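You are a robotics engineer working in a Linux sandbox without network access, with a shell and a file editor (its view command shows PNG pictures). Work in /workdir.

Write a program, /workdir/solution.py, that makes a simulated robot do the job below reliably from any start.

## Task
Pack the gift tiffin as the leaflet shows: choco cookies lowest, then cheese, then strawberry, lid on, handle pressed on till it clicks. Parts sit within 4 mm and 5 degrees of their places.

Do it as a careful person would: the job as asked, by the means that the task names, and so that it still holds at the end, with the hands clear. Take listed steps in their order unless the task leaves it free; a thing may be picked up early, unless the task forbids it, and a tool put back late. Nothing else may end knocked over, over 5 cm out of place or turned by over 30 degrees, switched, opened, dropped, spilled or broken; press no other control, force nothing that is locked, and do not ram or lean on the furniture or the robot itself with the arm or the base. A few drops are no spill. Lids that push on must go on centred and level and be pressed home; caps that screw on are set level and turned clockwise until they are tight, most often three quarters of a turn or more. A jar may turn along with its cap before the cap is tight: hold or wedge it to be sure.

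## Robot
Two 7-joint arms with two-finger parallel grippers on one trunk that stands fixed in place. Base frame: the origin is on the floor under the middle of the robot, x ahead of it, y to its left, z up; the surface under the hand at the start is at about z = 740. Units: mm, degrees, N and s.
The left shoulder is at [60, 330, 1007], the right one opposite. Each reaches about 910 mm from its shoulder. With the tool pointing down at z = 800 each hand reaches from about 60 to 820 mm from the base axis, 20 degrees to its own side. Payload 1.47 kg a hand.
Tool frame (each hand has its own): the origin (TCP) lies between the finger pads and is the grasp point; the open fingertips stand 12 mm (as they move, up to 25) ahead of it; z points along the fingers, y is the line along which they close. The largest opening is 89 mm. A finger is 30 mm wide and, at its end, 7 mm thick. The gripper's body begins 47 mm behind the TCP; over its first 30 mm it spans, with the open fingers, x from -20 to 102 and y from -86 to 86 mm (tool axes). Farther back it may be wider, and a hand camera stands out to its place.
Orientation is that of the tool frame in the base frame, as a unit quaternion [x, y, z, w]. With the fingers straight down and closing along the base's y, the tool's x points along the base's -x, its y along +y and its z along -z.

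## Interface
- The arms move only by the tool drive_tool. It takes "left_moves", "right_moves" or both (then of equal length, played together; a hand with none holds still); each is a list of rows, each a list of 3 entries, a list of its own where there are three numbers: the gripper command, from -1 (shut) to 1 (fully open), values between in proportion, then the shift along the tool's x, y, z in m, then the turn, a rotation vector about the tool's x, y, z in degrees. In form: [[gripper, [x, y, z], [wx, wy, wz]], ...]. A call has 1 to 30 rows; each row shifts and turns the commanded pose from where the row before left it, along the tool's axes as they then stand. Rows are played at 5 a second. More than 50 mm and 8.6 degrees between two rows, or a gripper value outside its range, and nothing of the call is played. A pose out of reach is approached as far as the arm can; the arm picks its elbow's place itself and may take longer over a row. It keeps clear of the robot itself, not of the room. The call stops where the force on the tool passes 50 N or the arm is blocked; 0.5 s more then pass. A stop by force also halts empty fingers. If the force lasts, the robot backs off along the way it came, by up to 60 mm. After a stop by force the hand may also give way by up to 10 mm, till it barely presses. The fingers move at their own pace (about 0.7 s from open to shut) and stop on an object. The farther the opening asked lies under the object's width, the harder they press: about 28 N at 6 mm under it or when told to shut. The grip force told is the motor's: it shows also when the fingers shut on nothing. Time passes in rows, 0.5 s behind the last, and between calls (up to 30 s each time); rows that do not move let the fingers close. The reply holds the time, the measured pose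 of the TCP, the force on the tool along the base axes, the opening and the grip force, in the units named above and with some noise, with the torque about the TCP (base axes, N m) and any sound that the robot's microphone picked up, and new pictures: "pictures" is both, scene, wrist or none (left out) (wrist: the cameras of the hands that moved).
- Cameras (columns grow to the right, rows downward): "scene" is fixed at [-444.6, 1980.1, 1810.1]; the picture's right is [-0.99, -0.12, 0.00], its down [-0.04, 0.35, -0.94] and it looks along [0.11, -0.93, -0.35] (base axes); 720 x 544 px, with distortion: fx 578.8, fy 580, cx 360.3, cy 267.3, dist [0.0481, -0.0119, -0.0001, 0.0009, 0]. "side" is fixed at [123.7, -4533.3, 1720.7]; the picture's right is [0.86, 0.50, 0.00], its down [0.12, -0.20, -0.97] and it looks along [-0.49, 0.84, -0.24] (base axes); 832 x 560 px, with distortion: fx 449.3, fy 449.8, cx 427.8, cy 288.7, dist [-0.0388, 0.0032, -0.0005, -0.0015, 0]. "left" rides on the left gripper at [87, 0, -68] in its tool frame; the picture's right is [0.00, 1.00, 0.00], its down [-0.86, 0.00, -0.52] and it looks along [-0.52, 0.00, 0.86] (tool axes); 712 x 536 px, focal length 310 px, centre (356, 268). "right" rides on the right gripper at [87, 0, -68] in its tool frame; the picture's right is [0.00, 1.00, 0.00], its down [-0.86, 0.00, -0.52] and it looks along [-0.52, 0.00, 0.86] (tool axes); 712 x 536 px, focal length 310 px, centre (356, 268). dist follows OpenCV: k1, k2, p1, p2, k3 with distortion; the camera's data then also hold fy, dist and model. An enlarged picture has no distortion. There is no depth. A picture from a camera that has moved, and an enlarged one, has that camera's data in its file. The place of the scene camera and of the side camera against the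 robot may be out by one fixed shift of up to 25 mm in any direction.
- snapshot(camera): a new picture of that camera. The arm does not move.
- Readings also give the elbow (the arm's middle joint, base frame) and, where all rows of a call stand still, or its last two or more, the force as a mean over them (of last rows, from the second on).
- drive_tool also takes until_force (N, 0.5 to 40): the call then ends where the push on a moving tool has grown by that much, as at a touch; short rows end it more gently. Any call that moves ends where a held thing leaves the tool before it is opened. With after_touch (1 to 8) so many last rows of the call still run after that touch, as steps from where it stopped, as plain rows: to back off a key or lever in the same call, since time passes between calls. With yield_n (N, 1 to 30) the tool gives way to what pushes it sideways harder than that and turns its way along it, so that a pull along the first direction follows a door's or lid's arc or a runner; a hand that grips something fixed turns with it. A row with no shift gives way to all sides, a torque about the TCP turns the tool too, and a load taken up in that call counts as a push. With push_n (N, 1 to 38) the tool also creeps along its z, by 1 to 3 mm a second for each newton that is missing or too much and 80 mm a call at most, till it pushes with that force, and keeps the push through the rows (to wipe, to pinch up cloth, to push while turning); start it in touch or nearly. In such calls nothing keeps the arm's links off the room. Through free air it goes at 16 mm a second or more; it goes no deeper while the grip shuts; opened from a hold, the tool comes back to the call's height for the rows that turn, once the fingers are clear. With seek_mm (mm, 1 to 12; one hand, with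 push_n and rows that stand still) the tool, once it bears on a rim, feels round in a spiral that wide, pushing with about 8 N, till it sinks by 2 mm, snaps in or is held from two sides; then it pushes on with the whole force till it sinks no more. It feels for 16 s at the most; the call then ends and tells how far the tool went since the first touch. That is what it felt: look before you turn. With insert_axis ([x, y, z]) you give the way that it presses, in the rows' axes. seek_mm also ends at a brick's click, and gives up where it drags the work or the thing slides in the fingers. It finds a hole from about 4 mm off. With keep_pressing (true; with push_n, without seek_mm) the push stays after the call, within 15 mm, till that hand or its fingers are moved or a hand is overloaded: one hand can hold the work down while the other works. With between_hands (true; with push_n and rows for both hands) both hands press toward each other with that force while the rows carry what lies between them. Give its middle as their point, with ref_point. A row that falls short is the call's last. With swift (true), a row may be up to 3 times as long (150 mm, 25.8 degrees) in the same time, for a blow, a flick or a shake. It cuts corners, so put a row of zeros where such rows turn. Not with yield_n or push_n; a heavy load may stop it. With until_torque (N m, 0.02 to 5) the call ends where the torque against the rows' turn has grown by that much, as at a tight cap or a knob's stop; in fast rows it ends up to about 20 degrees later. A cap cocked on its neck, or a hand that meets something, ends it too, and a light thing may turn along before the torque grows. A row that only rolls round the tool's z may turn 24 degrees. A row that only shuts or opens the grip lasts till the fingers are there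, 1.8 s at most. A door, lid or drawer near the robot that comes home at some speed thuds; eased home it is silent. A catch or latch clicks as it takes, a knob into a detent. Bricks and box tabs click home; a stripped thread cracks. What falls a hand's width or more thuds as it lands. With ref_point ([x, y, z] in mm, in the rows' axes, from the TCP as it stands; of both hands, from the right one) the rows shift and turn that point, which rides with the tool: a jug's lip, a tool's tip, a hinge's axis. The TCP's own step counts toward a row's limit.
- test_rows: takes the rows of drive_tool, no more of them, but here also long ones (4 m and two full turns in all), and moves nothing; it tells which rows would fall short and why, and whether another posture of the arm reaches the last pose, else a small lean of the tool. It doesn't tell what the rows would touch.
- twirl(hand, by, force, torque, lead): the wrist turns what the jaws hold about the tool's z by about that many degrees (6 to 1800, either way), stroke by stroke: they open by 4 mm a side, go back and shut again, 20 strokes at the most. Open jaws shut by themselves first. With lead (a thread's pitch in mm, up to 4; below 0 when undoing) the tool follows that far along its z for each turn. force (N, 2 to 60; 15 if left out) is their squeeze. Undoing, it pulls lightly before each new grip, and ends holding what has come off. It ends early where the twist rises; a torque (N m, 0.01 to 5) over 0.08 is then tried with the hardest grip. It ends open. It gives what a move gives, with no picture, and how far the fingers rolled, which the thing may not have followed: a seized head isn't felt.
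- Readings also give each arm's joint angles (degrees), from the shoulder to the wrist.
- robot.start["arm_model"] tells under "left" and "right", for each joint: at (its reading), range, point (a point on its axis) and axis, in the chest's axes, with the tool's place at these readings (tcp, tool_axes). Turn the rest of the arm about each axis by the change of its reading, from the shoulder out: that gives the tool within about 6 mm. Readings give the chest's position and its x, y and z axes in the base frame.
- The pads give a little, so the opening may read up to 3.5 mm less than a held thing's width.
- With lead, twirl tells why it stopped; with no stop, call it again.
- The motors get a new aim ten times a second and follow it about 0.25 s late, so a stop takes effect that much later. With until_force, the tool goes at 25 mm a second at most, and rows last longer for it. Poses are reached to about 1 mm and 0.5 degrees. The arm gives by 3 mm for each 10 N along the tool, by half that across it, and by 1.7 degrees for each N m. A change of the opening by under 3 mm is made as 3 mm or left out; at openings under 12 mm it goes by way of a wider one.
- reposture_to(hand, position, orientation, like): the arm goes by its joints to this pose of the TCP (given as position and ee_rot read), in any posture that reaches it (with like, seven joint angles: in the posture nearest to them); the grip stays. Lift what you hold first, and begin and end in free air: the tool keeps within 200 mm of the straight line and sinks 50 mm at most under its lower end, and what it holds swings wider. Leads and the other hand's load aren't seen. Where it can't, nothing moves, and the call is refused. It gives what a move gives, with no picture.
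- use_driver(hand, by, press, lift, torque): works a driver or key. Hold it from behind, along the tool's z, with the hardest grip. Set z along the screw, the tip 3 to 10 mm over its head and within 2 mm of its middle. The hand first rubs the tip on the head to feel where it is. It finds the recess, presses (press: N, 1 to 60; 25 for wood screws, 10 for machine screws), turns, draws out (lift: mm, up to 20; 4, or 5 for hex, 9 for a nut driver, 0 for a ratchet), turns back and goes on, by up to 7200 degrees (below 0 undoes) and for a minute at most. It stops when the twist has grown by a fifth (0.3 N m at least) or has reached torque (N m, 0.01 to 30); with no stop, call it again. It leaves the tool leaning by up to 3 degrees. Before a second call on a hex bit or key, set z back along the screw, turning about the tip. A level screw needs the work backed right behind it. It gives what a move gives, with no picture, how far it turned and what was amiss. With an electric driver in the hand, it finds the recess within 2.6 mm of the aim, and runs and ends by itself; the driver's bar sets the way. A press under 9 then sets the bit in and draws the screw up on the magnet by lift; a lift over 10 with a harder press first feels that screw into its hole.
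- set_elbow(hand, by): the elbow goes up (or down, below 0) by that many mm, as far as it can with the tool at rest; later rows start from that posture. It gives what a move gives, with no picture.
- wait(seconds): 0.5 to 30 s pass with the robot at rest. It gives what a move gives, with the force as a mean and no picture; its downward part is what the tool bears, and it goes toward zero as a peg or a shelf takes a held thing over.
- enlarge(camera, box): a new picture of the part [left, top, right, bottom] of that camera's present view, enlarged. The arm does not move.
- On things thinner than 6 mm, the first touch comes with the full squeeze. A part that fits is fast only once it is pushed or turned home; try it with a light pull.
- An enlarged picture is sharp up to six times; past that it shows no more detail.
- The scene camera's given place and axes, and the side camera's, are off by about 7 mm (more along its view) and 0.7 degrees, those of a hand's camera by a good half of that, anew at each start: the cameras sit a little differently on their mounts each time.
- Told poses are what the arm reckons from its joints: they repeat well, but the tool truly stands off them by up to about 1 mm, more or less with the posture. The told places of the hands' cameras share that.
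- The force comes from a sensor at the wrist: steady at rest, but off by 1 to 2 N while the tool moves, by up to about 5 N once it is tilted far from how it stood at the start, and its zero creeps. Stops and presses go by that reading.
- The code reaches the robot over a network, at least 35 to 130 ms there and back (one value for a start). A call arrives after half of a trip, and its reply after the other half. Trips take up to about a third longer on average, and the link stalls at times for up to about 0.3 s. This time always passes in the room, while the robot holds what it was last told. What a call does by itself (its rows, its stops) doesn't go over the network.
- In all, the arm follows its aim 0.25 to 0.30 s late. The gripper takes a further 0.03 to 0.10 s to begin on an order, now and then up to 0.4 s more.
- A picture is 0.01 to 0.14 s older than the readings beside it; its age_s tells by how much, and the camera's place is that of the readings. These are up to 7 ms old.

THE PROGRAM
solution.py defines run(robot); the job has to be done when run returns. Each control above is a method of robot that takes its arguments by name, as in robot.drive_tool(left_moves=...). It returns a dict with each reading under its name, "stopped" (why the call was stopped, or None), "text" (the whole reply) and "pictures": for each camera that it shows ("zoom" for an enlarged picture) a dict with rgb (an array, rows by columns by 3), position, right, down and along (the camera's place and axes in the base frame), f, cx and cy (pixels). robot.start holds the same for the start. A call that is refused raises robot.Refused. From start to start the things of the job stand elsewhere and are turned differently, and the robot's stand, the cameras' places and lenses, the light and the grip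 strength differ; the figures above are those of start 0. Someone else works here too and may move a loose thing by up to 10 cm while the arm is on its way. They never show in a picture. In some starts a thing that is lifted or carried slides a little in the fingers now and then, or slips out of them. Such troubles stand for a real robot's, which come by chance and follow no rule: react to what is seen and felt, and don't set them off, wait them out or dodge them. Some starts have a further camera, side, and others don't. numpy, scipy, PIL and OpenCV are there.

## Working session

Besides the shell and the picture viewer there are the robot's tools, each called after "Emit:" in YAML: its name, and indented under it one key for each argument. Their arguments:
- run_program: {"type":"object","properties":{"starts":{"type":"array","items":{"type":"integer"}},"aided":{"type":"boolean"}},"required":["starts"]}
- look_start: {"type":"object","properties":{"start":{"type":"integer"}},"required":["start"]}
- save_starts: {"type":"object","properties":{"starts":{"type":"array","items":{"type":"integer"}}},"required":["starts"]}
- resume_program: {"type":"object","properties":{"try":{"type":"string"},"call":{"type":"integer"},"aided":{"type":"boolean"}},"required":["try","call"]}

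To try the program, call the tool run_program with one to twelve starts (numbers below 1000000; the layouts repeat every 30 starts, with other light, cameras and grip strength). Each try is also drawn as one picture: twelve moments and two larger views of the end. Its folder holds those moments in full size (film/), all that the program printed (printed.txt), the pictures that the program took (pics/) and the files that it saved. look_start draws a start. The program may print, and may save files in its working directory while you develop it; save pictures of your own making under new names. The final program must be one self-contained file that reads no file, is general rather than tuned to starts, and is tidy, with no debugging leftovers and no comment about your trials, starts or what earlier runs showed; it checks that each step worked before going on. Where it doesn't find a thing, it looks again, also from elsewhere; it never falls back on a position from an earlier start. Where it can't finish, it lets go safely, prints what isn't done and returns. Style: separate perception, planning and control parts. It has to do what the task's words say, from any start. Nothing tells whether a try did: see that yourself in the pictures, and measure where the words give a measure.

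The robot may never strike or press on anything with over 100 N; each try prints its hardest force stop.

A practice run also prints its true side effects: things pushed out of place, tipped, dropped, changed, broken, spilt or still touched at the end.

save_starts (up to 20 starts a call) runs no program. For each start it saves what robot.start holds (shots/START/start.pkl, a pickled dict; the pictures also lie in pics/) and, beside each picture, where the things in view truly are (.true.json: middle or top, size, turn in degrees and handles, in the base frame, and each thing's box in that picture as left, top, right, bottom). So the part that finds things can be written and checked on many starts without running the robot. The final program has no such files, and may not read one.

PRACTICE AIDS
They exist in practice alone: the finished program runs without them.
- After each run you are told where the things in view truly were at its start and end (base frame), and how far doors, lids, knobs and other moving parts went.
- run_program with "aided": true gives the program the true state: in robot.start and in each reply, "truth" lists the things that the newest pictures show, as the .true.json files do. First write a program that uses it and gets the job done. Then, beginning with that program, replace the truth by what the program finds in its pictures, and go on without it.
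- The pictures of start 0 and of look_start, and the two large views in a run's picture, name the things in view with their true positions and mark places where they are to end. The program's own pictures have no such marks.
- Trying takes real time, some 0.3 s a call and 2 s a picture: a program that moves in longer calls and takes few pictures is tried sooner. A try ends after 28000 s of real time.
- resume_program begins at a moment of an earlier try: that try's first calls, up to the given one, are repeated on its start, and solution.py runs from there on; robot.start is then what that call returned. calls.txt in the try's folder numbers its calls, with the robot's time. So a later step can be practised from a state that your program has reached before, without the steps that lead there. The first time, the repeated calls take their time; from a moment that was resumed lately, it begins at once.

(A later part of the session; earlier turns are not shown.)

```bash
cd /workdir/dev; cat src/3_perception.py
```

```text
# ======================================================================================
# Perception
# ======================================================================================

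COLOUR_AXES = np.array([[1 / 3, 1 / 3, 1 / 3], [2, -2, 0], [0, 2, -2]], np.float32)
ON_LEVEL = (20, 20, 0, 0, 0, 20)    # leeway of a pose: shifts, then turns
ANYHOW = (10, 10, 10, 15, 15, 15)


class View:
    """A picture of a hand camera. mount is the camera's true pose against its told one."""

    def __init__(self, picture, hand, opening, mount):
        self.hand, self.rgb = hand, picture['rgb']
        self.told = np.eye(4)
        self.told[:3] = np.array([picture[key] for key in ('right', 'down', 'along', 'position')]).T
        self.tool = self.told @ inverse(CAMERA_IN_TOOL)
        self.pose = self.told @ mount
        self.focal, self.middle = picture['f'], np.array([picture['cx'], picture['cy']]) - 0.5
        smooth = cv2.GaussianBlur(self.rgb.astype(np.float32), (0, 0), 0.7)
        self.colours = np.log(smooth + 12) @ COLOUR_AXES.T
        self.open = np.pad(np.ones(np.subtract(self.rgb.shape[:2], 6), np.uint8), 3)
        self.hide_boxes(self.tool, [*finger_boxes(opening), PALM_BOX])

    @property
    def eye(self):
        return self.pose[:3, 3]

    def project(self, points):
        local = (points - self.eye) @ self.pose[:3, :3]
        return self.middle + self.focal * local[..., :2] / np.maximum(local[..., 2:], 5)

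    def hide(self, points):
        """Marks what lies behind a convex body as out of sight."""
        hull = cv2.convexHull(self.project(points).round().astype(np.int32))
        cv2.fillConvexPoly(self.open, hull, 0)
        cv2.polylines(self.open, [hull], True, 0, 6)

    def hide_boxes(self, pose, boxes):
        for box in boxes:
            self.hide(transform(pose, np.array(list(itertools.product(*box.T)))))

    def read(self, points):
        """The colours at a 2-d array of points, and whether these are in sight."""
        pixels = self.project(points).astype(np.float32)
        return (cv2.remap(self.colours, pixels, None, cv2.INTER_LINEAR, None, cv2.BORDER_REPLICATE),
                cv2.remap(self.open, pixels, None, cv2.INTER_NEAREST) > 0)

    def share_in_sight(self, points):
        return self.read(points[None])[1].mean()

    def worth(self, points):
        """How well points on the table are seen: best from close by and from straight above."""
        way = self.eye - points
        return (300 * way[..., 2] / (way ** 2).sum(axis=-1)) ** 2


# ---- Calibration ----------------------------------------------------------------------

def meeting_depths(baselines, first, second):
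    """How far along two unit rays they pass closest to each other."""
    cos = (first * second).sum(axis=1)
    a, b = (baselines * first).sum(axis=1), (baselines * second).sum(axis=1)
    return np.array([a - cos * b, cos * a - b]) / (1 - cos ** 2 + 1e-9)


def match_features(views):
    """Spots seen in two views: the two views' numbers and the two rays in camera axes."""
    sift, spots, matches = cv2.SIFT_create(1500, contrastThreshold=0.015), [], []
    for view in views:
        keys, looks = sift.detectAndCompute(cv2.cvtColor(view.rgb, cv2.COLOR_RGB2GRAY), view.open)
        pixels = cv2.KeyPoint_convert(keys) - 0.25 - view.middle
        spots.append((unit(np.c_[pixels, np.full(len(keys), view.focal)]), unit(np.sqrt(looks))))
    for i, j in itertools.combinations(range(len(views)), 2):
        likeness = spots[i][1] @ spots[j][1].T
        partner = likeness.argmax(axis=1)
        runner_up, best = np.sort(likeness, axis=1)[:, -2:].T
        first, second = spots[i][0], spots[j][0][partner]
        a, b = first @ views[i].pose[:3, :3].T, second @ views[j].pose[:3, :3].T
        baseline = views[j].eye - views[i].eye
        depths = meeting_depths(baseline, a, b)
        good = ((likeness.argmax(axis=0)[partner] == np.arange(len(partner)))
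                & (1 - best < 0.7 * (1 - runner_up))
                & (np.abs((unit(np.cross(baseline, a)) * b).sum(axis=1)) < 0.04)
                & (depths.min(axis=0) > 150) & (depths.max(axis=0) < 2000))
        matches += [(i, j, p, q) for p, q in zip(first[good], second[good])]
    if len(matches) < 100:
        raise Trouble('the hand cameras show too little to be calibrated')
    return [np.array(column) for column in zip(*matches)]


def calibrate(views):
    """The mount of each hand's camera that makes the views agree, and the spots they share."""
    i, j, first, second = match_features(views)
    hands = sorted({view.hand for view in views})
    leeway = np.array([(4, 4, 4, 0.4, 0.4, 0.4)] * len(hands)
                      + [(0.5, 0.5, 0.5, 0.05, 0.05, 0.05)] * len(views))

    def corrections(unknowns):
        return [make_pose(row[:3], row[3:]) for row in unknowns.reshape(-1, 6) * leeway]

    def rays(unknowns):
        fixes = corrections(unknowns)
        poses = np.array([view.told @ fixes[hands.index(view.hand)] @ own
                          for view, own in zip(views, fixes[len(hands):])])
        a = np.einsum('nij,nj->ni', poses[i, :3, :3], first)
        b = np.einsum('nij,nj->ni', poses[j, :3, :3], second)
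        baselines = poses[j, :3, 3] - poses[i, :3, 3]
        normal_a, normal_b = np.cross(baselines, a), np.cross(baselines, b)
        miss = (normal_a * b).sum(axis=1) / np.sqrt((normal_a ** 2 + normal_b ** 2).sum(axis=1))
        spots = poses[i, :3, 3] + a * meeting_depths(baselines, a, b)[0][:, None]
        return miss * views[0].focal, spots

    def residuals(unknowns, tolerance):
        miss = rays(unknowns)[0] / tolerance
        return np.r_[np.sign(miss) * np.sqrt(np.log1p(miss ** 2)) * tolerance / 0.4, unknowns]

    unknowns = np.zeros(leeway.size)
    for tolerance in (2.4, 0.6):
        unknowns = least_squares(residuals, unknowns, args=(tolerance,), max_nfev=15).x
    miss, spots = rays(unknowns)
    return dict(zip(hands, corrections(unknowns))), spots[np.abs(miss) < 0.8]


# ---- Fitting outlines -----------------------------------------------------------------

@dataclass
class Fit:
    """A measured pose, with the shares of the main outline and of the details that showed."""
    pose: np.ndarray
    main: float
    details: float
    in_sight: float
    hue_error: float

    @property
    def score(self):
        return self.main + self.details

    @property
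    def good(self):
        return (self.main > 0.42 and self.score > 1.05 and self.in_sight > 0.3
                and self.hue_error < 0.3)


def trace_edges(view, outline, reach):
    """Seeks the nearest strong edge within reach across each point of a placed outline."""
    sight = view.eye - outline[:, PLACE]
    across = unit(np.cross(outline[:, TANGENT], sight))
    points = outline[:, PLACE] + outline[:, BAR] * across
    grain = max(0.3, np.linalg.norm(sight, axis=1).mean() / view.focal)
    reach = max(reach, 1.5 * grain)
    steps = np.arange(-np.ceil(2 * reach / grain) - 2, np.ceil(2 * reach / grain) + 3) * grain / 2
    colours, in_sight = view.read(points[:, None] + steps[:, None] * across[:, None])
    slope = 8 * ndimage.gaussian_filter1d(colours, 1.5, axis=1, order=1)
    wanted = outline[:, COLOUR]
    strength = np.where(wanted.any(axis=1)[:, None], np.einsum('nsc,nc->ns', slope, wanted),
                        np.linalg.norm(slope, axis=2))
    left, peak, right = strength[:, :-2], strength[:, 1:-1], strength[:, 2:]
    is_peak = (peak >= left) & (peak > right) & (peak > 0) & in_sight[:, 1:-1]
    merit = is_peak * np.sqrt(np.abs(peak)) * np.exp(-(steps[1:-1] / reach) ** 2)
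    best = np.arange(len(points)), merit.argmax(axis=1)
    bend = np.maximum(2 * peak - left - right, 1e-6)
    offsets = steps[1:-1][best[1]] + np.clip(((right - left) / bend)[best], -1, 1) * grain / 4
    facing = (np.cross(across, outline[:, TANGENT]) * outline[:, OUTWARD]).sum(axis=1) > -0.65
    seen = in_sight[:, len(steps) // 2] & facing
    trust = seen * is_peak[best] * np.tanh(np.maximum(peak[best] - 0.02, 0) / 0.13)
    return points, across, offsets, trust, seen, np.full(len(points), grain)


def fit_shape(shape, views, guess, leeway=ON_LEVEL, axes=None, reach=6.0):
    """Pulls a shape from a guessed pose onto the edges in the views. leeway counts in axes."""
    axes = make_pose(guess[:3, 3]) if axes is None else axes
    held, leeway = inverse(axes) @ guess, np.maximum(leeway, 1e-3)
    change, pose = np.zeros(6), guess
    bare = ~np.concatenate([shape.hidden_from(transform(inverse(guess), view.eye)) for view in views])
    for width in (reach, reach, reach / 2, 2, 1.2, 1.2):
        outline = placed(pose, shape.outline)
        traced = zip(*(trace_edges(view, outline, width) for view in views))
        points, across, offsets, trust, seen, grain = map(np.concatenate, traced)
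        trust, seen = trust * bare, seen & bare
        levers, normals = transform(inverse(axes), points), across @ axes[:3, :3]
        effect = np.c_[normals, np.radians(np.cross(levers, normals))]
        step = np.zeros(6)
        for tolerance in (width, width / 2, width / 3):
            miss = (offsets - effect @ step) / np.maximum(tolerance, grain / 2)
            weighted = effect.T * trust / (1 + miss ** 2) ** 2 / (0.5 + grain ** 2)
            step = np.linalg.solve(weighted @ effect + np.diag(leeway ** -2.0),
                                   weighted @ offsets - change / leeway ** 2)
        change += step
        pose = axes @ make_pose(change[:3], change[3:]) @ held
    support = trust * np.exp(-((offsets - effect @ step) / (0.8 + 0.6 * grain)) ** 2)
    is_main = np.tile(np.arange(len(outline)) < len(shape.main), len(views))
    main, details = (support[part].sum() / max(seen[part].sum(), 8) for part in (is_main, ~is_main))
    probes = [view.read(transform(pose, shape.main[None, :, PLACE] * (0.8, 0.8, 1))) for view in views]
    hues = np.vstack([colours[in_sight][:, 1:] for colours, in_sight in probes])
    hue_error = np.linalg.norm(np.median(hues, axis=0) - shape.hue) if len(hues) else np.inf
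    return Fit(pose, main, details if seen[~is_main].sum() >= 8 else main, seen[is_main].mean(),
               hue_error)


def best_fit(shape, views, guesses, leeway=ON_LEVEL, axes=None, hops=0):
    """The best fit from several guesses and then from so many random hops around the best."""
    best = max((fit_shape(shape, views, guess, leeway, axes) for guess in guesses),
               key=lambda fit: fit.score)
    for number, hop in enumerate(np.random.default_rng(0).normal(size=(hops, 6))):
        hop *= np.multiply(leeway, 0.7 if number % 2 else 0.25)
        about = make_pose(best.pose[:3, 3]) if axes is None else axes
        guess = about @ make_pose(hop[:3], hop[3:]) @ inverse(about) @ best.pose
        best = max(best, fit_shape(shape, views, guess, leeway, axes), key=lambda fit: fit.score)
    return best


def trim_mount(mount, views):
    """Shifts a camera's mount so that the open finger pads show where they are."""
    offsets = []
    for view in views:
        view.open[:] = 1
        fit = fit_shape(PAD_EDGES, [view], view.tool, np.repeat((0.5, 0.05), 3), view.tool, 2)
        offsets.append((inverse(view.tool) @ fit.pose)[:3, 3])
    return make_pose(-np.median(offsets, axis=0) @ CAMERA_IN_TOOL[:3, :3]) @ mount


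# ---- Searching ------------------------------------------------------------------------

def edge_map(views, low, high, z, cell):
    """Colour slopes along x and along y on a level plane, as the views see it together."""
    grid = np.stack(np.meshgrid(*(np.arange(a, b, cell) for a, b in zip(low, high)), [z],
                                indexing='ij'), axis=-1)[:, :, 0]
    total, weights = 0, 0.02
    for view in views:
        colours, in_sight = view.read(grid)
        slopes = np.array(np.gradient(colours, axis=(0, 1)))
        size = np.sqrt((slopes ** 2).sum(axis=(0, 3)))
        weight = in_sight * view.worth(grid)
        total, weights = total + slopes * (weight / (size + 0.04))[..., None], weights + weight
    return (total / weights[..., None]).astype(np.float32)


def spot_shape(shape, views, low, high, levels, count):
    """The likeliest poses of a shape that rests at one of the levels, within a rectangle."""
    lying = placed(shape.resting, shape.main)
    cell = 1.5 if shape.hue == TIN.hue else 2.5
    half = int((np.linalg.norm(lying[:, :2], axis=1).max() + 10) / cell)
    scores, stances, poses = [], [], []
    for level in levels:
        slopes = edge_map(views, np.subtract(low, half * cell), np.add(high, half * cell),
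                          level + lying[0, 2], cell)
        for yaw in shape.main_yaws:
            outline = placed(spin(yaw * Z), lying)
            across = np.cross(outline[:, TANGENT], Z)[:, :2]
            rows, columns = ((outline[:, :2] + outline[:, BAR] * across) / cell + half + 0.5).T.astype(int)
            pattern = np.zeros((2, 2 * half + 1, 2 * half + 1, 3), np.float32)
            pattern[:, rows, columns] = across.T[..., None] * outline[:, COLOUR]
            scores.append(sum(cv2.matchTemplate(*two, cv2.TM_CCORR) for two in zip(slopes, pattern)))
            stances.append(make_pose((*low, level), yaw * Z) @ shape.resting)
    score, stance = np.max(scores, axis=0), np.argmax(scores, axis=0)
    for _ in range(count):
        row, column = map(int, np.unravel_index(score.argmax(), score.shape))
        poses.append(shift(cell * row, cell * column) @ stances[stance[row, column]])
        cv2.circle(score, (column, row), int(45 / cell), -1e3, -1)
    return poses


def best_views(views, points, count=3):
    merits = [view.share_in_sight(points) ** 3 * view.worth(points.mean(axis=0)) for view in views]
    return [views[k] for k in np.argsort(merits)[::-1][:count] if merits[k] >= 0.15 * max(merits)]


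def find_shape(shape, views, low, high, count):
    """Good fits of a shape within a rectangle, the best first."""
    fits, levels = [], (TABLE, TABLE + 8, TABLE + 16) if shape is HANDLE else (TABLE,)
    for guess in spot_shape(shape, views, low, high, levels, count):
        chosen = best_views(views, transform(guess, shape.points))
        rough = fit_shape(shape, chosen, guess)
        if rough.main < 0.25 or rough.hue_error > 0.4:
            continue
        middle = make_pose(guess[:3, 3])
        guesses = [middle @ spin(yaw * Z) @ inverse(middle) @ guess for yaw in shape.detail_yaws]
        if shape is HANDLE:
            guesses = [guess @ make_pose(slide * X, (a, 0, b)) for guess, slide, a, b
                       in itertools.product(guesses, (-9, 0, 9), (-8, 8), (-8, 8))]
            fits.append(best_fit(shape, chosen, guesses, ANYHOW, hops=20))
        else:
            fits.append(best_fit(shape, chosen, guesses))
    return sorted((fit for fit in fits if fit.good), key=lambda fit: -fit.score)


def find_leaflet(spots):
    """Points all over the leaflet, from the spots that lie on a board which leans back."""
    lean, width, height = 0.58, 430, 265
    spots = spots[(spots[:, 2] > TABLE + 30) & (spots[:, 2] < TABLE + height) & (spots[:, 0] > 400)]
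    best = np.zeros((0, 2)), 0
    for yaw in np.arange(-45, 45, 0.5):
        local = (spots - TABLE * Z) @ rotation(yaw * Z)
        foot = local[:, 0] - lean * local[:, 2]
        counts, limits = np.histogram(foot, np.arange(300, 1200, 4))
        on_board = np.abs(foot - limits[counts.argmax()] - 2) < 4
        if on_board.sum() > len(best[0]):
            best = np.c_[foot, local[:, 1]][on_board], yaw
    if len(best[0]) < 30:
        return np.zeros((0, 3))
    foot, (right, left) = best[0][:, 0].mean(), np.percentile(best[0][:, 1], (1, 99))
    y, z = np.mgrid[min(right, left - width + 20):max(left, right + width - 20):10, 0:height + 6:10]
    board = np.c_[foot + lean * z.ravel(), y.ravel(), z.ravel()]
    return transform(make_pose(TABLE * Z, best[1] * Z), board)


def measure_held(shape, views, expected):
    """The fit of a part in the fingers of the first view's hand, with its pose in that tool."""
    leeway = np.array({TIN: (0.3, 0, 5, 0.1, 8, 3), LID: (5, 0, 4, 0.1, 8, 0),
                       HANDLE: (6, 0.1, 5, 6, 8, 0.3)}.get(shape, (5, 0, 4, 0, 0, 0)))
    if shape in COOKIES.values():    # held up, they stand before any background
        shape = replace(shape, main=np.c_[shape.main[:, :COLOUR.start], 0 * shape.main[:, COLOUR]])
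    tool = views[0].tool
    pads = tool @ shift(y=expected[1, 3], z=14)
    unmoved = fit_shape(shape, views, tool @ expected, leeway / 4, pads, 2)
    slid = best_fit(shape, views, [tool @ expected], leeway, pads, hops=30)
    fit = slid if slid.main > 0.55 and slid.score > unmoved.score + 0.1 else unmoved
    fit.pose = inverse(tool) @ fit.pose
    return fit


def measure_rods(shape, view, pose):
    """The frame's own pose, from that of the tin or lid on top, which has some play on it."""
    bars = shape.details[shape.details[:, BAR][:, 0] > 0]
    return fit_shape(Shape(bars, shape.hue, core=shape.core), [view], pose,
                     (1, 1, 0, 0, 0, 1), reach=2)


def anchor(view, carrier):
    """Shifts a far view so that it shows the carrier where it stands; tells whether it can."""
    fit = fit_shape(carrier.shape, [view], carrier.pose, (2, 2, 2, 0, 0, 0), reach=5)
    rods_fit = measure_rods(carrier.shape, view, fit.pose)
    view.pose = make_pose(carrier.place - rods_fit.pose[:3, 3]) @ view.pose
    return fit.in_sight > 0.3 and fit.main > 0.3 and rods_fit.main > 0.4


# ---- What stands where ----------------------------------------------------------------

WORK_AREA = (150, -520), (860, 880)
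STRAY = 130


@dataclass(eq=False)
class Thing:
    name: str
    shape: Shape
    pose: np.ndarray = None
    sure: bool = True

    @property
    def place(self):
        return self.pose[:3, 3]

    @property
    def points(self):
        return transform(self.pose, self.shape.points)


class Scene:
    """The things on the table. The carrier is known by whatever is uppermost on it."""

    def __init__(self):
        self.carrier = Thing('carrier', FRAME)
        self.tins = [Thing('tin', TIN) for _ in COOKIES]
        self.cookies = [Thing(f'{name} cookies', shape) for name, shape in COOKIES.items()]
        self.lid, self.handle = Thing('lid', LID), Thing('handle', HANDLE)
        self.rest = Thing('handle rest', REST)
        self.on_table = [self.carrier, *self.tins, *self.cookies, self.lid, self.handle, self.rest]
        self.leaflet = np.zeros((0, 3))
        self.tins_packed = 0

    def seat_of(self, part):
        """The pose in which a part ends on the carrier as it stands."""
        top_tin = tin_level(self.tins_packed - 1)
        height = {TIN: top_tin + TIN_PITCH, LID: top_tin + TIN_HEIGHT - LID_PLUG,
                  HANDLE: ROD_TOP - SOCKET_DEPTH + HANDLE_LEG}.get(part.shape, top_tin + TIN_FLOOR)
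        return make_pose((*self.carrier.place[:2], TABLE + height), heading(self.carrier.pose[:, 0]) * Z)

    def note_packed(self, part):
        self.on_table.remove(part)
        if part.shape is TIN:
            self.carrier.shape = STACKS[self.tins_packed]
            self.tins_packed += 1
        elif part.shape is LID:
            self.carrier.shape = LIDDED_STACK

    def known(self):
        return [thing for thing in self.on_table if thing.pose is not None]

    def obstacles(self, but=None):
        return np.vstack([self.leaflet, transform(self.carrier.pose, RODS),
                          *(thing.points for thing in self.known() if thing is not but)])

    def locate(self, thing, views, anywhere=False):
        """Seeks a thing around its last place, or anywhere; tells whether it was found."""
        low, high = WORK_AREA if anywhere else (thing.place[:2] - STRAY, thing.place[:2] + STRAY)
        alike = [other.place[:2] for other in self.known()
                 if other is not thing and other.shape.hue == thing.shape.hue]
        for fit in find_shape(thing.shape, views, low, high, 2 + len(alike)):
            if all(np.linalg.norm(fit.pose[:2, 3] - place) > 70 for place in alike):
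                thing.pose = fit.pose
                return True
        return False

    def follow(self, thing, views):
        """Measures a thing anew, also if it has been moved; tells whether it was seen."""
        leeway = (10, 10, 1, 1, 1, 10) if thing.shape is HANDLE else ON_LEVEL
        fit = fit_shape(thing.shape, views, thing.pose, leeway)
        if fit.good and fit.score > 1.3 and fit.details > 0.55:
            thing.pose = fit.pose
            return True
        return self.locate(thing, views)

    def refresh(self, views, but=None):
        """Notices things in plain sight that no longer stand where they did."""
        for thing in self.known():
            plain = [view for view in views
                     if view.share_in_sight(thing.points) > 0.9 and view.worth(thing.place) > 0.2]
            if plain and thing is not but:
                fit = fit_shape(thing.shape, plain, thing.pose)
                if (not fit.good or distance(fit.pose, thing.pose) > 5) and self.locate(thing, plain):
                    thing.sure = thing not in (self.carrier, self.handle)
```

```bash
cd /workdir/dev; cat src/4_planning.py src/5_control.py
```

```text
# ======================================================================================
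# Planning
# ======================================================================================

HANDS = ('left', 'right')
SHOULDERS = {'left': np.array([60.0, 330, 1007]), 'right': np.array([60.0, -330, 1007])}
ARM_BASES = np.vstack([arc(70, (*shoulder[:2], 1070), step=10)[:, PLACE]
                       for shoulder in SHOULDERS.values()])
WRIST_BEHIND, WRIST_ASIDE, WRIST_RANGE, ROLL_RANGE = 247, 76, (115, 638), 155
FINGERS_DOWN = spin(180 * X)


def other_hand(hand):
    return HANDS[1 - HANDS.index(hand)]


def hand_pose(place, yaw, lean=(0, 0, 0)):
    """Fingers down with the camera standing out toward yaw, then leant by a turn."""
    return make_pose(place, lean) @ spin(yaw * Z) @ FINGERS_DOWN


def yaw_and_lean(pose):
    lean = turn_between(-Z, pose[:3, 2])
    return heading(rotation(-lean) @ pose[:3, 0]), lean


def wrist_roll(hand, pose):
    return wrap(yaw_and_lean(pose)[0] - heading(pose[:3, 3] - SHOULDERS[hand]))


def stretch(hand, pose):
    """The distance from the shoulder to the wrist."""
    x, y, z = transform(inverse(pose), SHOULDERS[hand])
    return np.hypot(np.hypot(x, y) - WRIST_ASIDE, z + WRIST_BEHIND)


def in_reach(hand, pose):
    return (abs(wrist_roll(hand, pose)) < ROLL_RANGE and WRIST_RANGE[0] < stretch(hand, pose)
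            and stretch(hand, shift(z=70) @ pose) < WRIST_RANGE[1])


def drawn_in(hand, pose):
    """A pose in free air, moved toward the shoulder as far as it takes to reach it."""
    inward = unit((SHOULDERS[hand] - pose[:3, 3]) * (1, 1, 0))
    for _ in range(100):
        if stretch(hand, pose) > WRIST_RANGE[1] - 8:
            pose = make_pose(4 * inward) @ pose
    return pose


def at_height(pose, z):
    return shift(z=z - pose[2, 3]) @ pose


def clearance(pose, opening, obstacles):
    """The room between the obstacles and the hand on its way along its fingers to a pose."""
    local = transform(inverse(pose), obstacles)
    local = local[np.abs(local[:, :2]).max(axis=1) < 170, None]
    low, high = np.vstack([finger_boxes(opening), BODY_BOXES]).transpose(1, 0, 2)
    return np.maximum(low - 1000 * Z - local, local - high).max(axis=2).min(initial=50)


SURVEY = [
    {'left': hand_pose((430, 450, 1100), -90), 'right': hand_pose((430, -60, 1100), 100)},
    {'left': hand_pose((540, 450, 1100), 0, -28 * Y), 'right': hand_pose((540, -50, 1100), 0, -28 * Y)},
    {'left': hand_pose((430, 400, 1100), 90), 'right': hand_pose((430, -170, 1100), -90)},
    {'left': hand_pose((480, 380, 1070), 0, -30 * X), 'right': hand_pose((480, -230, 1070), 0, 30 * X)},
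    {'left': hand_pose((400, 330, 1080), 0), 'right': hand_pose((400, -150, 1080), 0)}]
PARKED = {'left': hand_pose((380, 560, 1100), 35), 'right': hand_pose((400, -540, 1080), -90, 45 * X)}
LOOKOUTS = [(430, 250), (430, -200), (430, 620), (620, 330), (620, -150), (300, 50)]
HANDOVER = make_pose((440, -90, 1010), -22 * Z)


def lookout(hand, place):
    """A pose from which the camera looks straight down on the table around a place."""
    yaw = heading(np.subtract(place[:2], SHOULDERS[hand][:2]))
    camera = make_pose((max(place[0], 380), place[1], 1150), (yaw - 90) * Z) @ FINGERS_DOWN
    return drawn_in(hand, camera @ inverse(CAMERA_IN_TOOL))


def viewpoint(hand, yaw, carrier, load):
    """A pose from which the camera looks down on the carrier, past the load and beside the rods."""
    middle = hand_pose((*carrier.place[:2], 1030 + 0.2 * carrier.shape.main[0, 2]), yaw)
    side = 1 if len(load) and load[:, 1].mean() > 0 else -1
    return drawn_in(hand, middle @ shift(x=-42, y=50 * side))


def watch_post(carrier):
    """A pose of the right hand from which it sees the carrier from the side."""
    x, y = carrier.place[:2]
    return hand_pose(((x + 400) / 2, np.clip(y - 360, -540, 0), 1080), -90, 45 * X)


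@dataclass
class Grip:
    """Openings: for coming down on a part, as asked to hold it, as read then, to let it go."""
    ready: float
    hold: float
    width: tuple
    release: float


def grip_for(shape):
    grips = {TIN: Grip(26, 0, (2, 9), 16), LID: Grip(44, 0, (16, 25), 34),
             HANDLE: Grip(30, 0, (14, 22), 30)}
    return grips.get(shape, Grip(70, COOKIE_WIDTH - 3.5, (50.8, 57), COOKIE_WIDTH + 1.3))


def handle_grasp(handle, along, roll, depth):
    """A grasp of the handle's grip. At roll 0 the fingers point the way of the legs."""
    return handle @ make_pose(along * X, roll * X) @ shift(z=fingertip(18) - depth) @ FINGERS_DOWN


def grasps(thing, for_handover=False):
    """The poses in which a hand could take a thing from the table."""
    if thing.shape is TIN:
        wall = shift(y=TIN_WALL, z=TIN_HEIGHT - 27 + fingertip(5))
        return [thing.pose @ spin(side * Z) @ wall @ spin(flip * Z) @ FINGERS_DOWN
                for side in (0, 180) for flip in (0, 180)]
    if thing.shape is HANDLE:
        poses = []
        for handle in (thing.pose, thing.pose @ spin(180 * Z)):
            roll = np.degrees(np.arctan2(-handle[2, 1], handle[2, 2]))
            poses += [handle_grasp(handle, along, roll, 5.5)
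                      for along in ((-29, 29) if for_handover else range(-36, 37, 9))]
        return poses
    height = 17.5 + fingertip(20) if thing.shape is LID else 7 + fingertip(COOKIE_WIDTH)
    return [thing.pose @ hand_pose(height * Z, yaw) for yaw in range(0, 360, 10)]


def choose(hand, poses, opening, obstacles, least=2.0):
    """Of the poses within reach, the one with the most room and the least wrist roll."""
    obstacles, rated = np.vstack([obstacles, ARM_BASES]), []
    for pose in poses:
        room = clearance(pose, opening, obstacles) if in_reach(hand, pose) else -np.inf
        if room >= least:
            rated.append((min(room, 25) - 4 * (wrist_roll(hand, pose) / 100) ** 2, pose))
    return max(rated, key=lambda pair: pair[0])[1] if rated else None


def choose_grasp(hand, thing, scene, for_handover=False):
    return choose(hand, grasps(thing, for_handover), grip_for(thing.shape).ready,
                  scene.obstacles(but=thing))


def seatings(part, held, scene):
    """The poses of the hand that bring a part, held so, to its seat."""
    if part.shape in COOKIES.values():    # the fingers have to stay upright to fit into the tin
        x, _, z = transform(held, COOKIE_HEIGHT / 2 * Z)
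        held = shift(np.clip(x, -4, 4), 0, z + COOKIE_HEIGHT / 2) @ FINGERS_DOWN
    yaws = range(0, 360, 180 if part.shape in (TIN, HANDLE) else 3)
    return [scene.seat_of(part) @ spin(yaw * Z) @ inverse(held) for yaw in yaws]


def choose_seating(hand, part, held, scene):
    poses = [pose for pose in seatings(part, held, scene) 
             if pose[2, 2] < -0.8 and in_reach(hand, at_height(pose, 930))]
    return choose(hand, poses, grip_for(part.shape).release, scene.obstacles(but=scene.carrier), 6)


def is_seated(part, scene):
    error = inverse(scene.seat_of(part)) @ part.pose
    yaw = wrap(2 * heading(error[:, 0])) / 2 if part.shape in (TIN, HANDLE) else 0
    return np.linalg.norm(error[:3, 3]) < 3.8 and np.hypot(tilt_of(error), yaw) < 4.5


def nearest_turned(poses, reference):
    return max(poses, key=lambda pose: np.trace(pose[:3, :3].T @ reference[:3, :3]))


def choose_laydown(hand, part, held, scene, taker):
    """The pose in which to set a part down on a free spot where the taker can grasp it."""
    obstacles = scene.obstacles()
    spots = np.mgrid[280:601:20, -300:501:20].reshape(2, -1).T
    spans = np.array([np.linalg.norm(spots - SHOULDERS[name][:2], axis=1) for name in (hand, taker)])
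    spots = spots[(spans.max(axis=0) < 630) & (spans.min(axis=0) > 270)]
    room = np.array([np.linalg.norm(obstacles[:, :2] - spot, axis=1).min() for spot in spots])
    merit = np.minimum(room, 130) - 0.02 * np.linalg.norm(spots - (400, 0), axis=1)
    resting = part.shape.resting
    if (resting @ inverse(held))[2, 2] > 0:
        resting = resting @ spin(180 * Z)
    footprint = transform(resting, part.shape.points)[:, :2]
    middle = (footprint.min(axis=0) + footprint.max(axis=0)) / 2
    for k in np.argsort(-merit)[:40]:
        if room[k] < np.linalg.norm(footprint - middle, axis=1).max() + 8:
            continue
        lying = [make_pose((*spots[k], TABLE), yaw * Z) @ shift(*-middle) @ resting
                 for yaw in range(0, 360, 20)]
        best = choose(hand, [pose @ inverse(held) for pose in lying], grip_for(part.shape).ready,
                      obstacles, 8)
        if best is not None:
            after = Thing(part.name, part.shape, best @ held)
            if choose_grasp(taker, after, scene, part.shape is HANDLE) is not None:
                return best
    raise Trouble(f'there is no free spot for the {part.name}')


def plan_handover(held):
    """Poses of the right hand, which holds the handle from its side, and of the taking left."""
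    if held[2, 1] < 0:
        held = held @ spin(180 * Z)
    giver = inverse(held) @ shift(z=20)
    roll = np.degrees(np.arctan2(giver[1, 2], -giver[2, 2]))
    taker_roll = min(0.0, roll - 88)
    handle = HANDOVER @ spin(-(0.62 * roll + 0.38 * taker_roll) * X)
    along = giver[0, 3] - 39 * np.sign(giver[0, 3])
    return handle @ inverse(held), handle_grasp(handle, along, taker_roll, 11)


def travel_height(pose, load):
    """The height of the TCP at which the hand and its load pass over all that is on the table."""
    points = np.vstack([load, [(0, 0, 25)]]) @ pose[:3, :3].T
    return max(TABLE + ROD_TOP + 35 - points[:, 2].min(), 985)


def track(hand, start, goal, roll, step):
    """Poses from start to goal along which the wrist rolls on from roll without passing its end."""
    (_, lean), (_, goal_lean) = yaw_and_lean(start), yaw_and_lean(goal)
    roll += wrap(wrist_roll(hand, start) - roll)
    goal_roll = wrist_roll(hand, goal)
    if abs(wrap(goal_roll - roll)) < 15:
        goal_roll = roll + wrap(goal_roll - roll)
    first, last = np.r_[start[:3, 3], lean, roll], np.r_[goal[:3, 3], goal_lean, goal_roll]
    for count in itertools.count(max(1, int(np.ceil(distance(start, goal) / step)))):
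        poses = [hand_pose(row[:3], heading(row[:3] - SHOULDERS[hand]) + row[6], row[3:6])
                 for row in np.linspace(first, last, count + 1)]
        if all(np.linalg.norm(turn_of(inverse(a) @ b)) < 8.4 for a, b in itertools.pairwise(poses)):
            return poses[1:], goal_roll


# ======================================================================================
# Control
# ======================================================================================

class Rig:
    """The two arms with their grippers and cameras."""

    def __init__(self, robot):
        self.robot, self.reading = robot, robot.start
        self.aim = {hand: self.pose(hand) for hand in HANDS}
        self.asked = dict.fromkeys(HANDS, FULL_OPENING)
        self.mounts = dict.fromkeys(HANDS, np.eye(4))
        self.clicks = 0

    def pose(self, hand):
        turn = Rotation.from_quat(self.reading[f'{hand}_ee_rot']).as_rotvec(degrees=True)
        return make_pose(self.reading[f'{hand}_position'], turn)

    def opening(self, hand):
        return self.reading[f'{hand}_grip_width']

    def force(self, hand):
        return np.array(self.reading[f'{hand}_wrist_force'])

    def take_in(self, reply):
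        self.reading = reply
        heard = ' '.join(line for line in reply['text'].splitlines() if line.startswith('heard'))
        self.clicks += heard.count('snap') + heard.count('click')

    def play(self, tracks, **options):
        """Drives the hands through poses, one for each row. Tells whether a touch ended it."""
        length = max(map(len, tracks.values()))
        for begin in range(0, length, 30):
            rows = {}
            for hand, poses in tracks.items():
                poses = (poses + poses[-1:] * length)[begin:min(begin + 30, length)]
                steps = [inverse(a) @ b for a, b in itertools.pairwise([self.aim[hand], *poses])]
                order = float(2 * self.asked[hand] / FULL_OPENING - 1)
                rows[f'{hand}_moves'] = [[order, (step[:3, 3] / 1000).round(6).tolist(),
                                          turn_of(step).round(4).tolist()] for step in steps]
                self.aim[hand] = poses[-1]
            self.take_in(self.robot.drive_tool(**rows, **options))
            stopped = self.reading['stopped']
            errors = {hand: inverse(self.aim[hand]) @ self.pose(hand) for hand in tracks}
            short = any(np.linalg.norm(error[:3, 3]) > 12 + 0.5 * self.force(hand)[2]
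                        or np.linalg.norm(turn_of(error)) > 5 for hand, error in errors.items())
            for hand, error in errors.items():
                share = 1.0 if stopped or short else 0.0 if options else 0.3
                self.aim[hand] = self.aim[hand] @ make_pose(share * error[:3, 3], share * turn_of(error))
            if stopped and 'as much as was asked' in stopped:
                return True
            if stopped or short:
                raise Trouble(stopped or 'an arm fell short of its goal')
        return False

    def glide(self, routes, step=40.0, **options):
        """Moves hands through their lists of waypoints and lets them come to rest."""
        tracks = {}
        for hand, waypoints in routes.items():
            roll = self.reading[f'{hand}_joint angles'][6] * (1 if hand == 'left' else -1)
            tracks[hand] = []
            for start, goal in itertools.pairwise([self.aim[hand], *waypoints]):
                poses, roll = track(hand, start, goal, roll, step)
                tracks[hand] += poses
            tracks[hand] += tracks[hand][-1:] * 2
        return self.play(tracks, **options)

    def feel(self, hand, *waypoints, force=5.0, step=5.0):
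        """Moves a hand slowly and stops at a touch; tells whether there was one."""
        return self.glide({hand: waypoints}, step, until_force=force)

    def grip(self, hand, opening):
        self.asked[hand] = opening
        self.play({hand: [self.aim[hand]] * 4})

    def press(self, hand, force):
        """Pushes down from a touch, bit by bit, up to a force or a click, and eases off again."""
        clicks = self.clicks
        for _ in range(20):
            sideways, missing = self.force(hand)[:2], force - self.force(hand)[2]
            if missing < 1.5 or self.clicks > clicks:
                break
            goal = shift(*0.4 * sideways, -np.clip(0.35 * missing, 0.6, 2)) @ self.aim[hand]
            self.play({hand: [goal] * 3}, until_force=20)
        self.glide({hand: [self.pose(hand)]}, 3)

    def raise_elbow(self, hand):
        """Brings the elbow back up where it has swung out to a side."""
        arm = transform(self.pose(hand), -WRIST_BEHIND * Z) - SHOULDERS[hand]
        elbow = self.reading[f'{hand}_elbow'] - SHOULDERS[hand]
        if abs(elbow @ unit(np.cross(arm, Z))) > 150:
            self.take_in(self.robot.set_elbow(hand=hand, by=60))

    def wait(self, seconds):
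        self.take_in(self.robot.wait(seconds=seconds))

    def look(self, hand, at=None):
        """A view from a hand's camera: the whole picture, or enlarged around some points."""
        if at is None:
            picture = self.robot.snapshot(camera=hand)['pictures'][hand]
        else:
            whole = self.robot.start['pictures'][hand]
            size = np.array(whole['rgb'].shape[1::-1])
            local = transform(inverse(self.pose(hand) @ CAMERA_IN_TOOL @ self.mounts[hand]), at)
            pixels = size / 2 + whole['f'] * local[:, :2] / local[:, 2:]
            half = size / 2 * np.clip(1.25 * (np.ptp(pixels, axis=0) / size).max(), 0.17, 0.9)
            middle = np.clip((pixels.min(axis=0) + pixels.max(axis=0)) / 2, half, size - half)
            box = np.r_[middle - half, middle + half].astype(int).tolist()
            picture = self.robot.enlarge(camera=hand, box=box)['pictures']['zoom']
        return View(picture, hand, self.opening(hand), self.mounts[hand])
```

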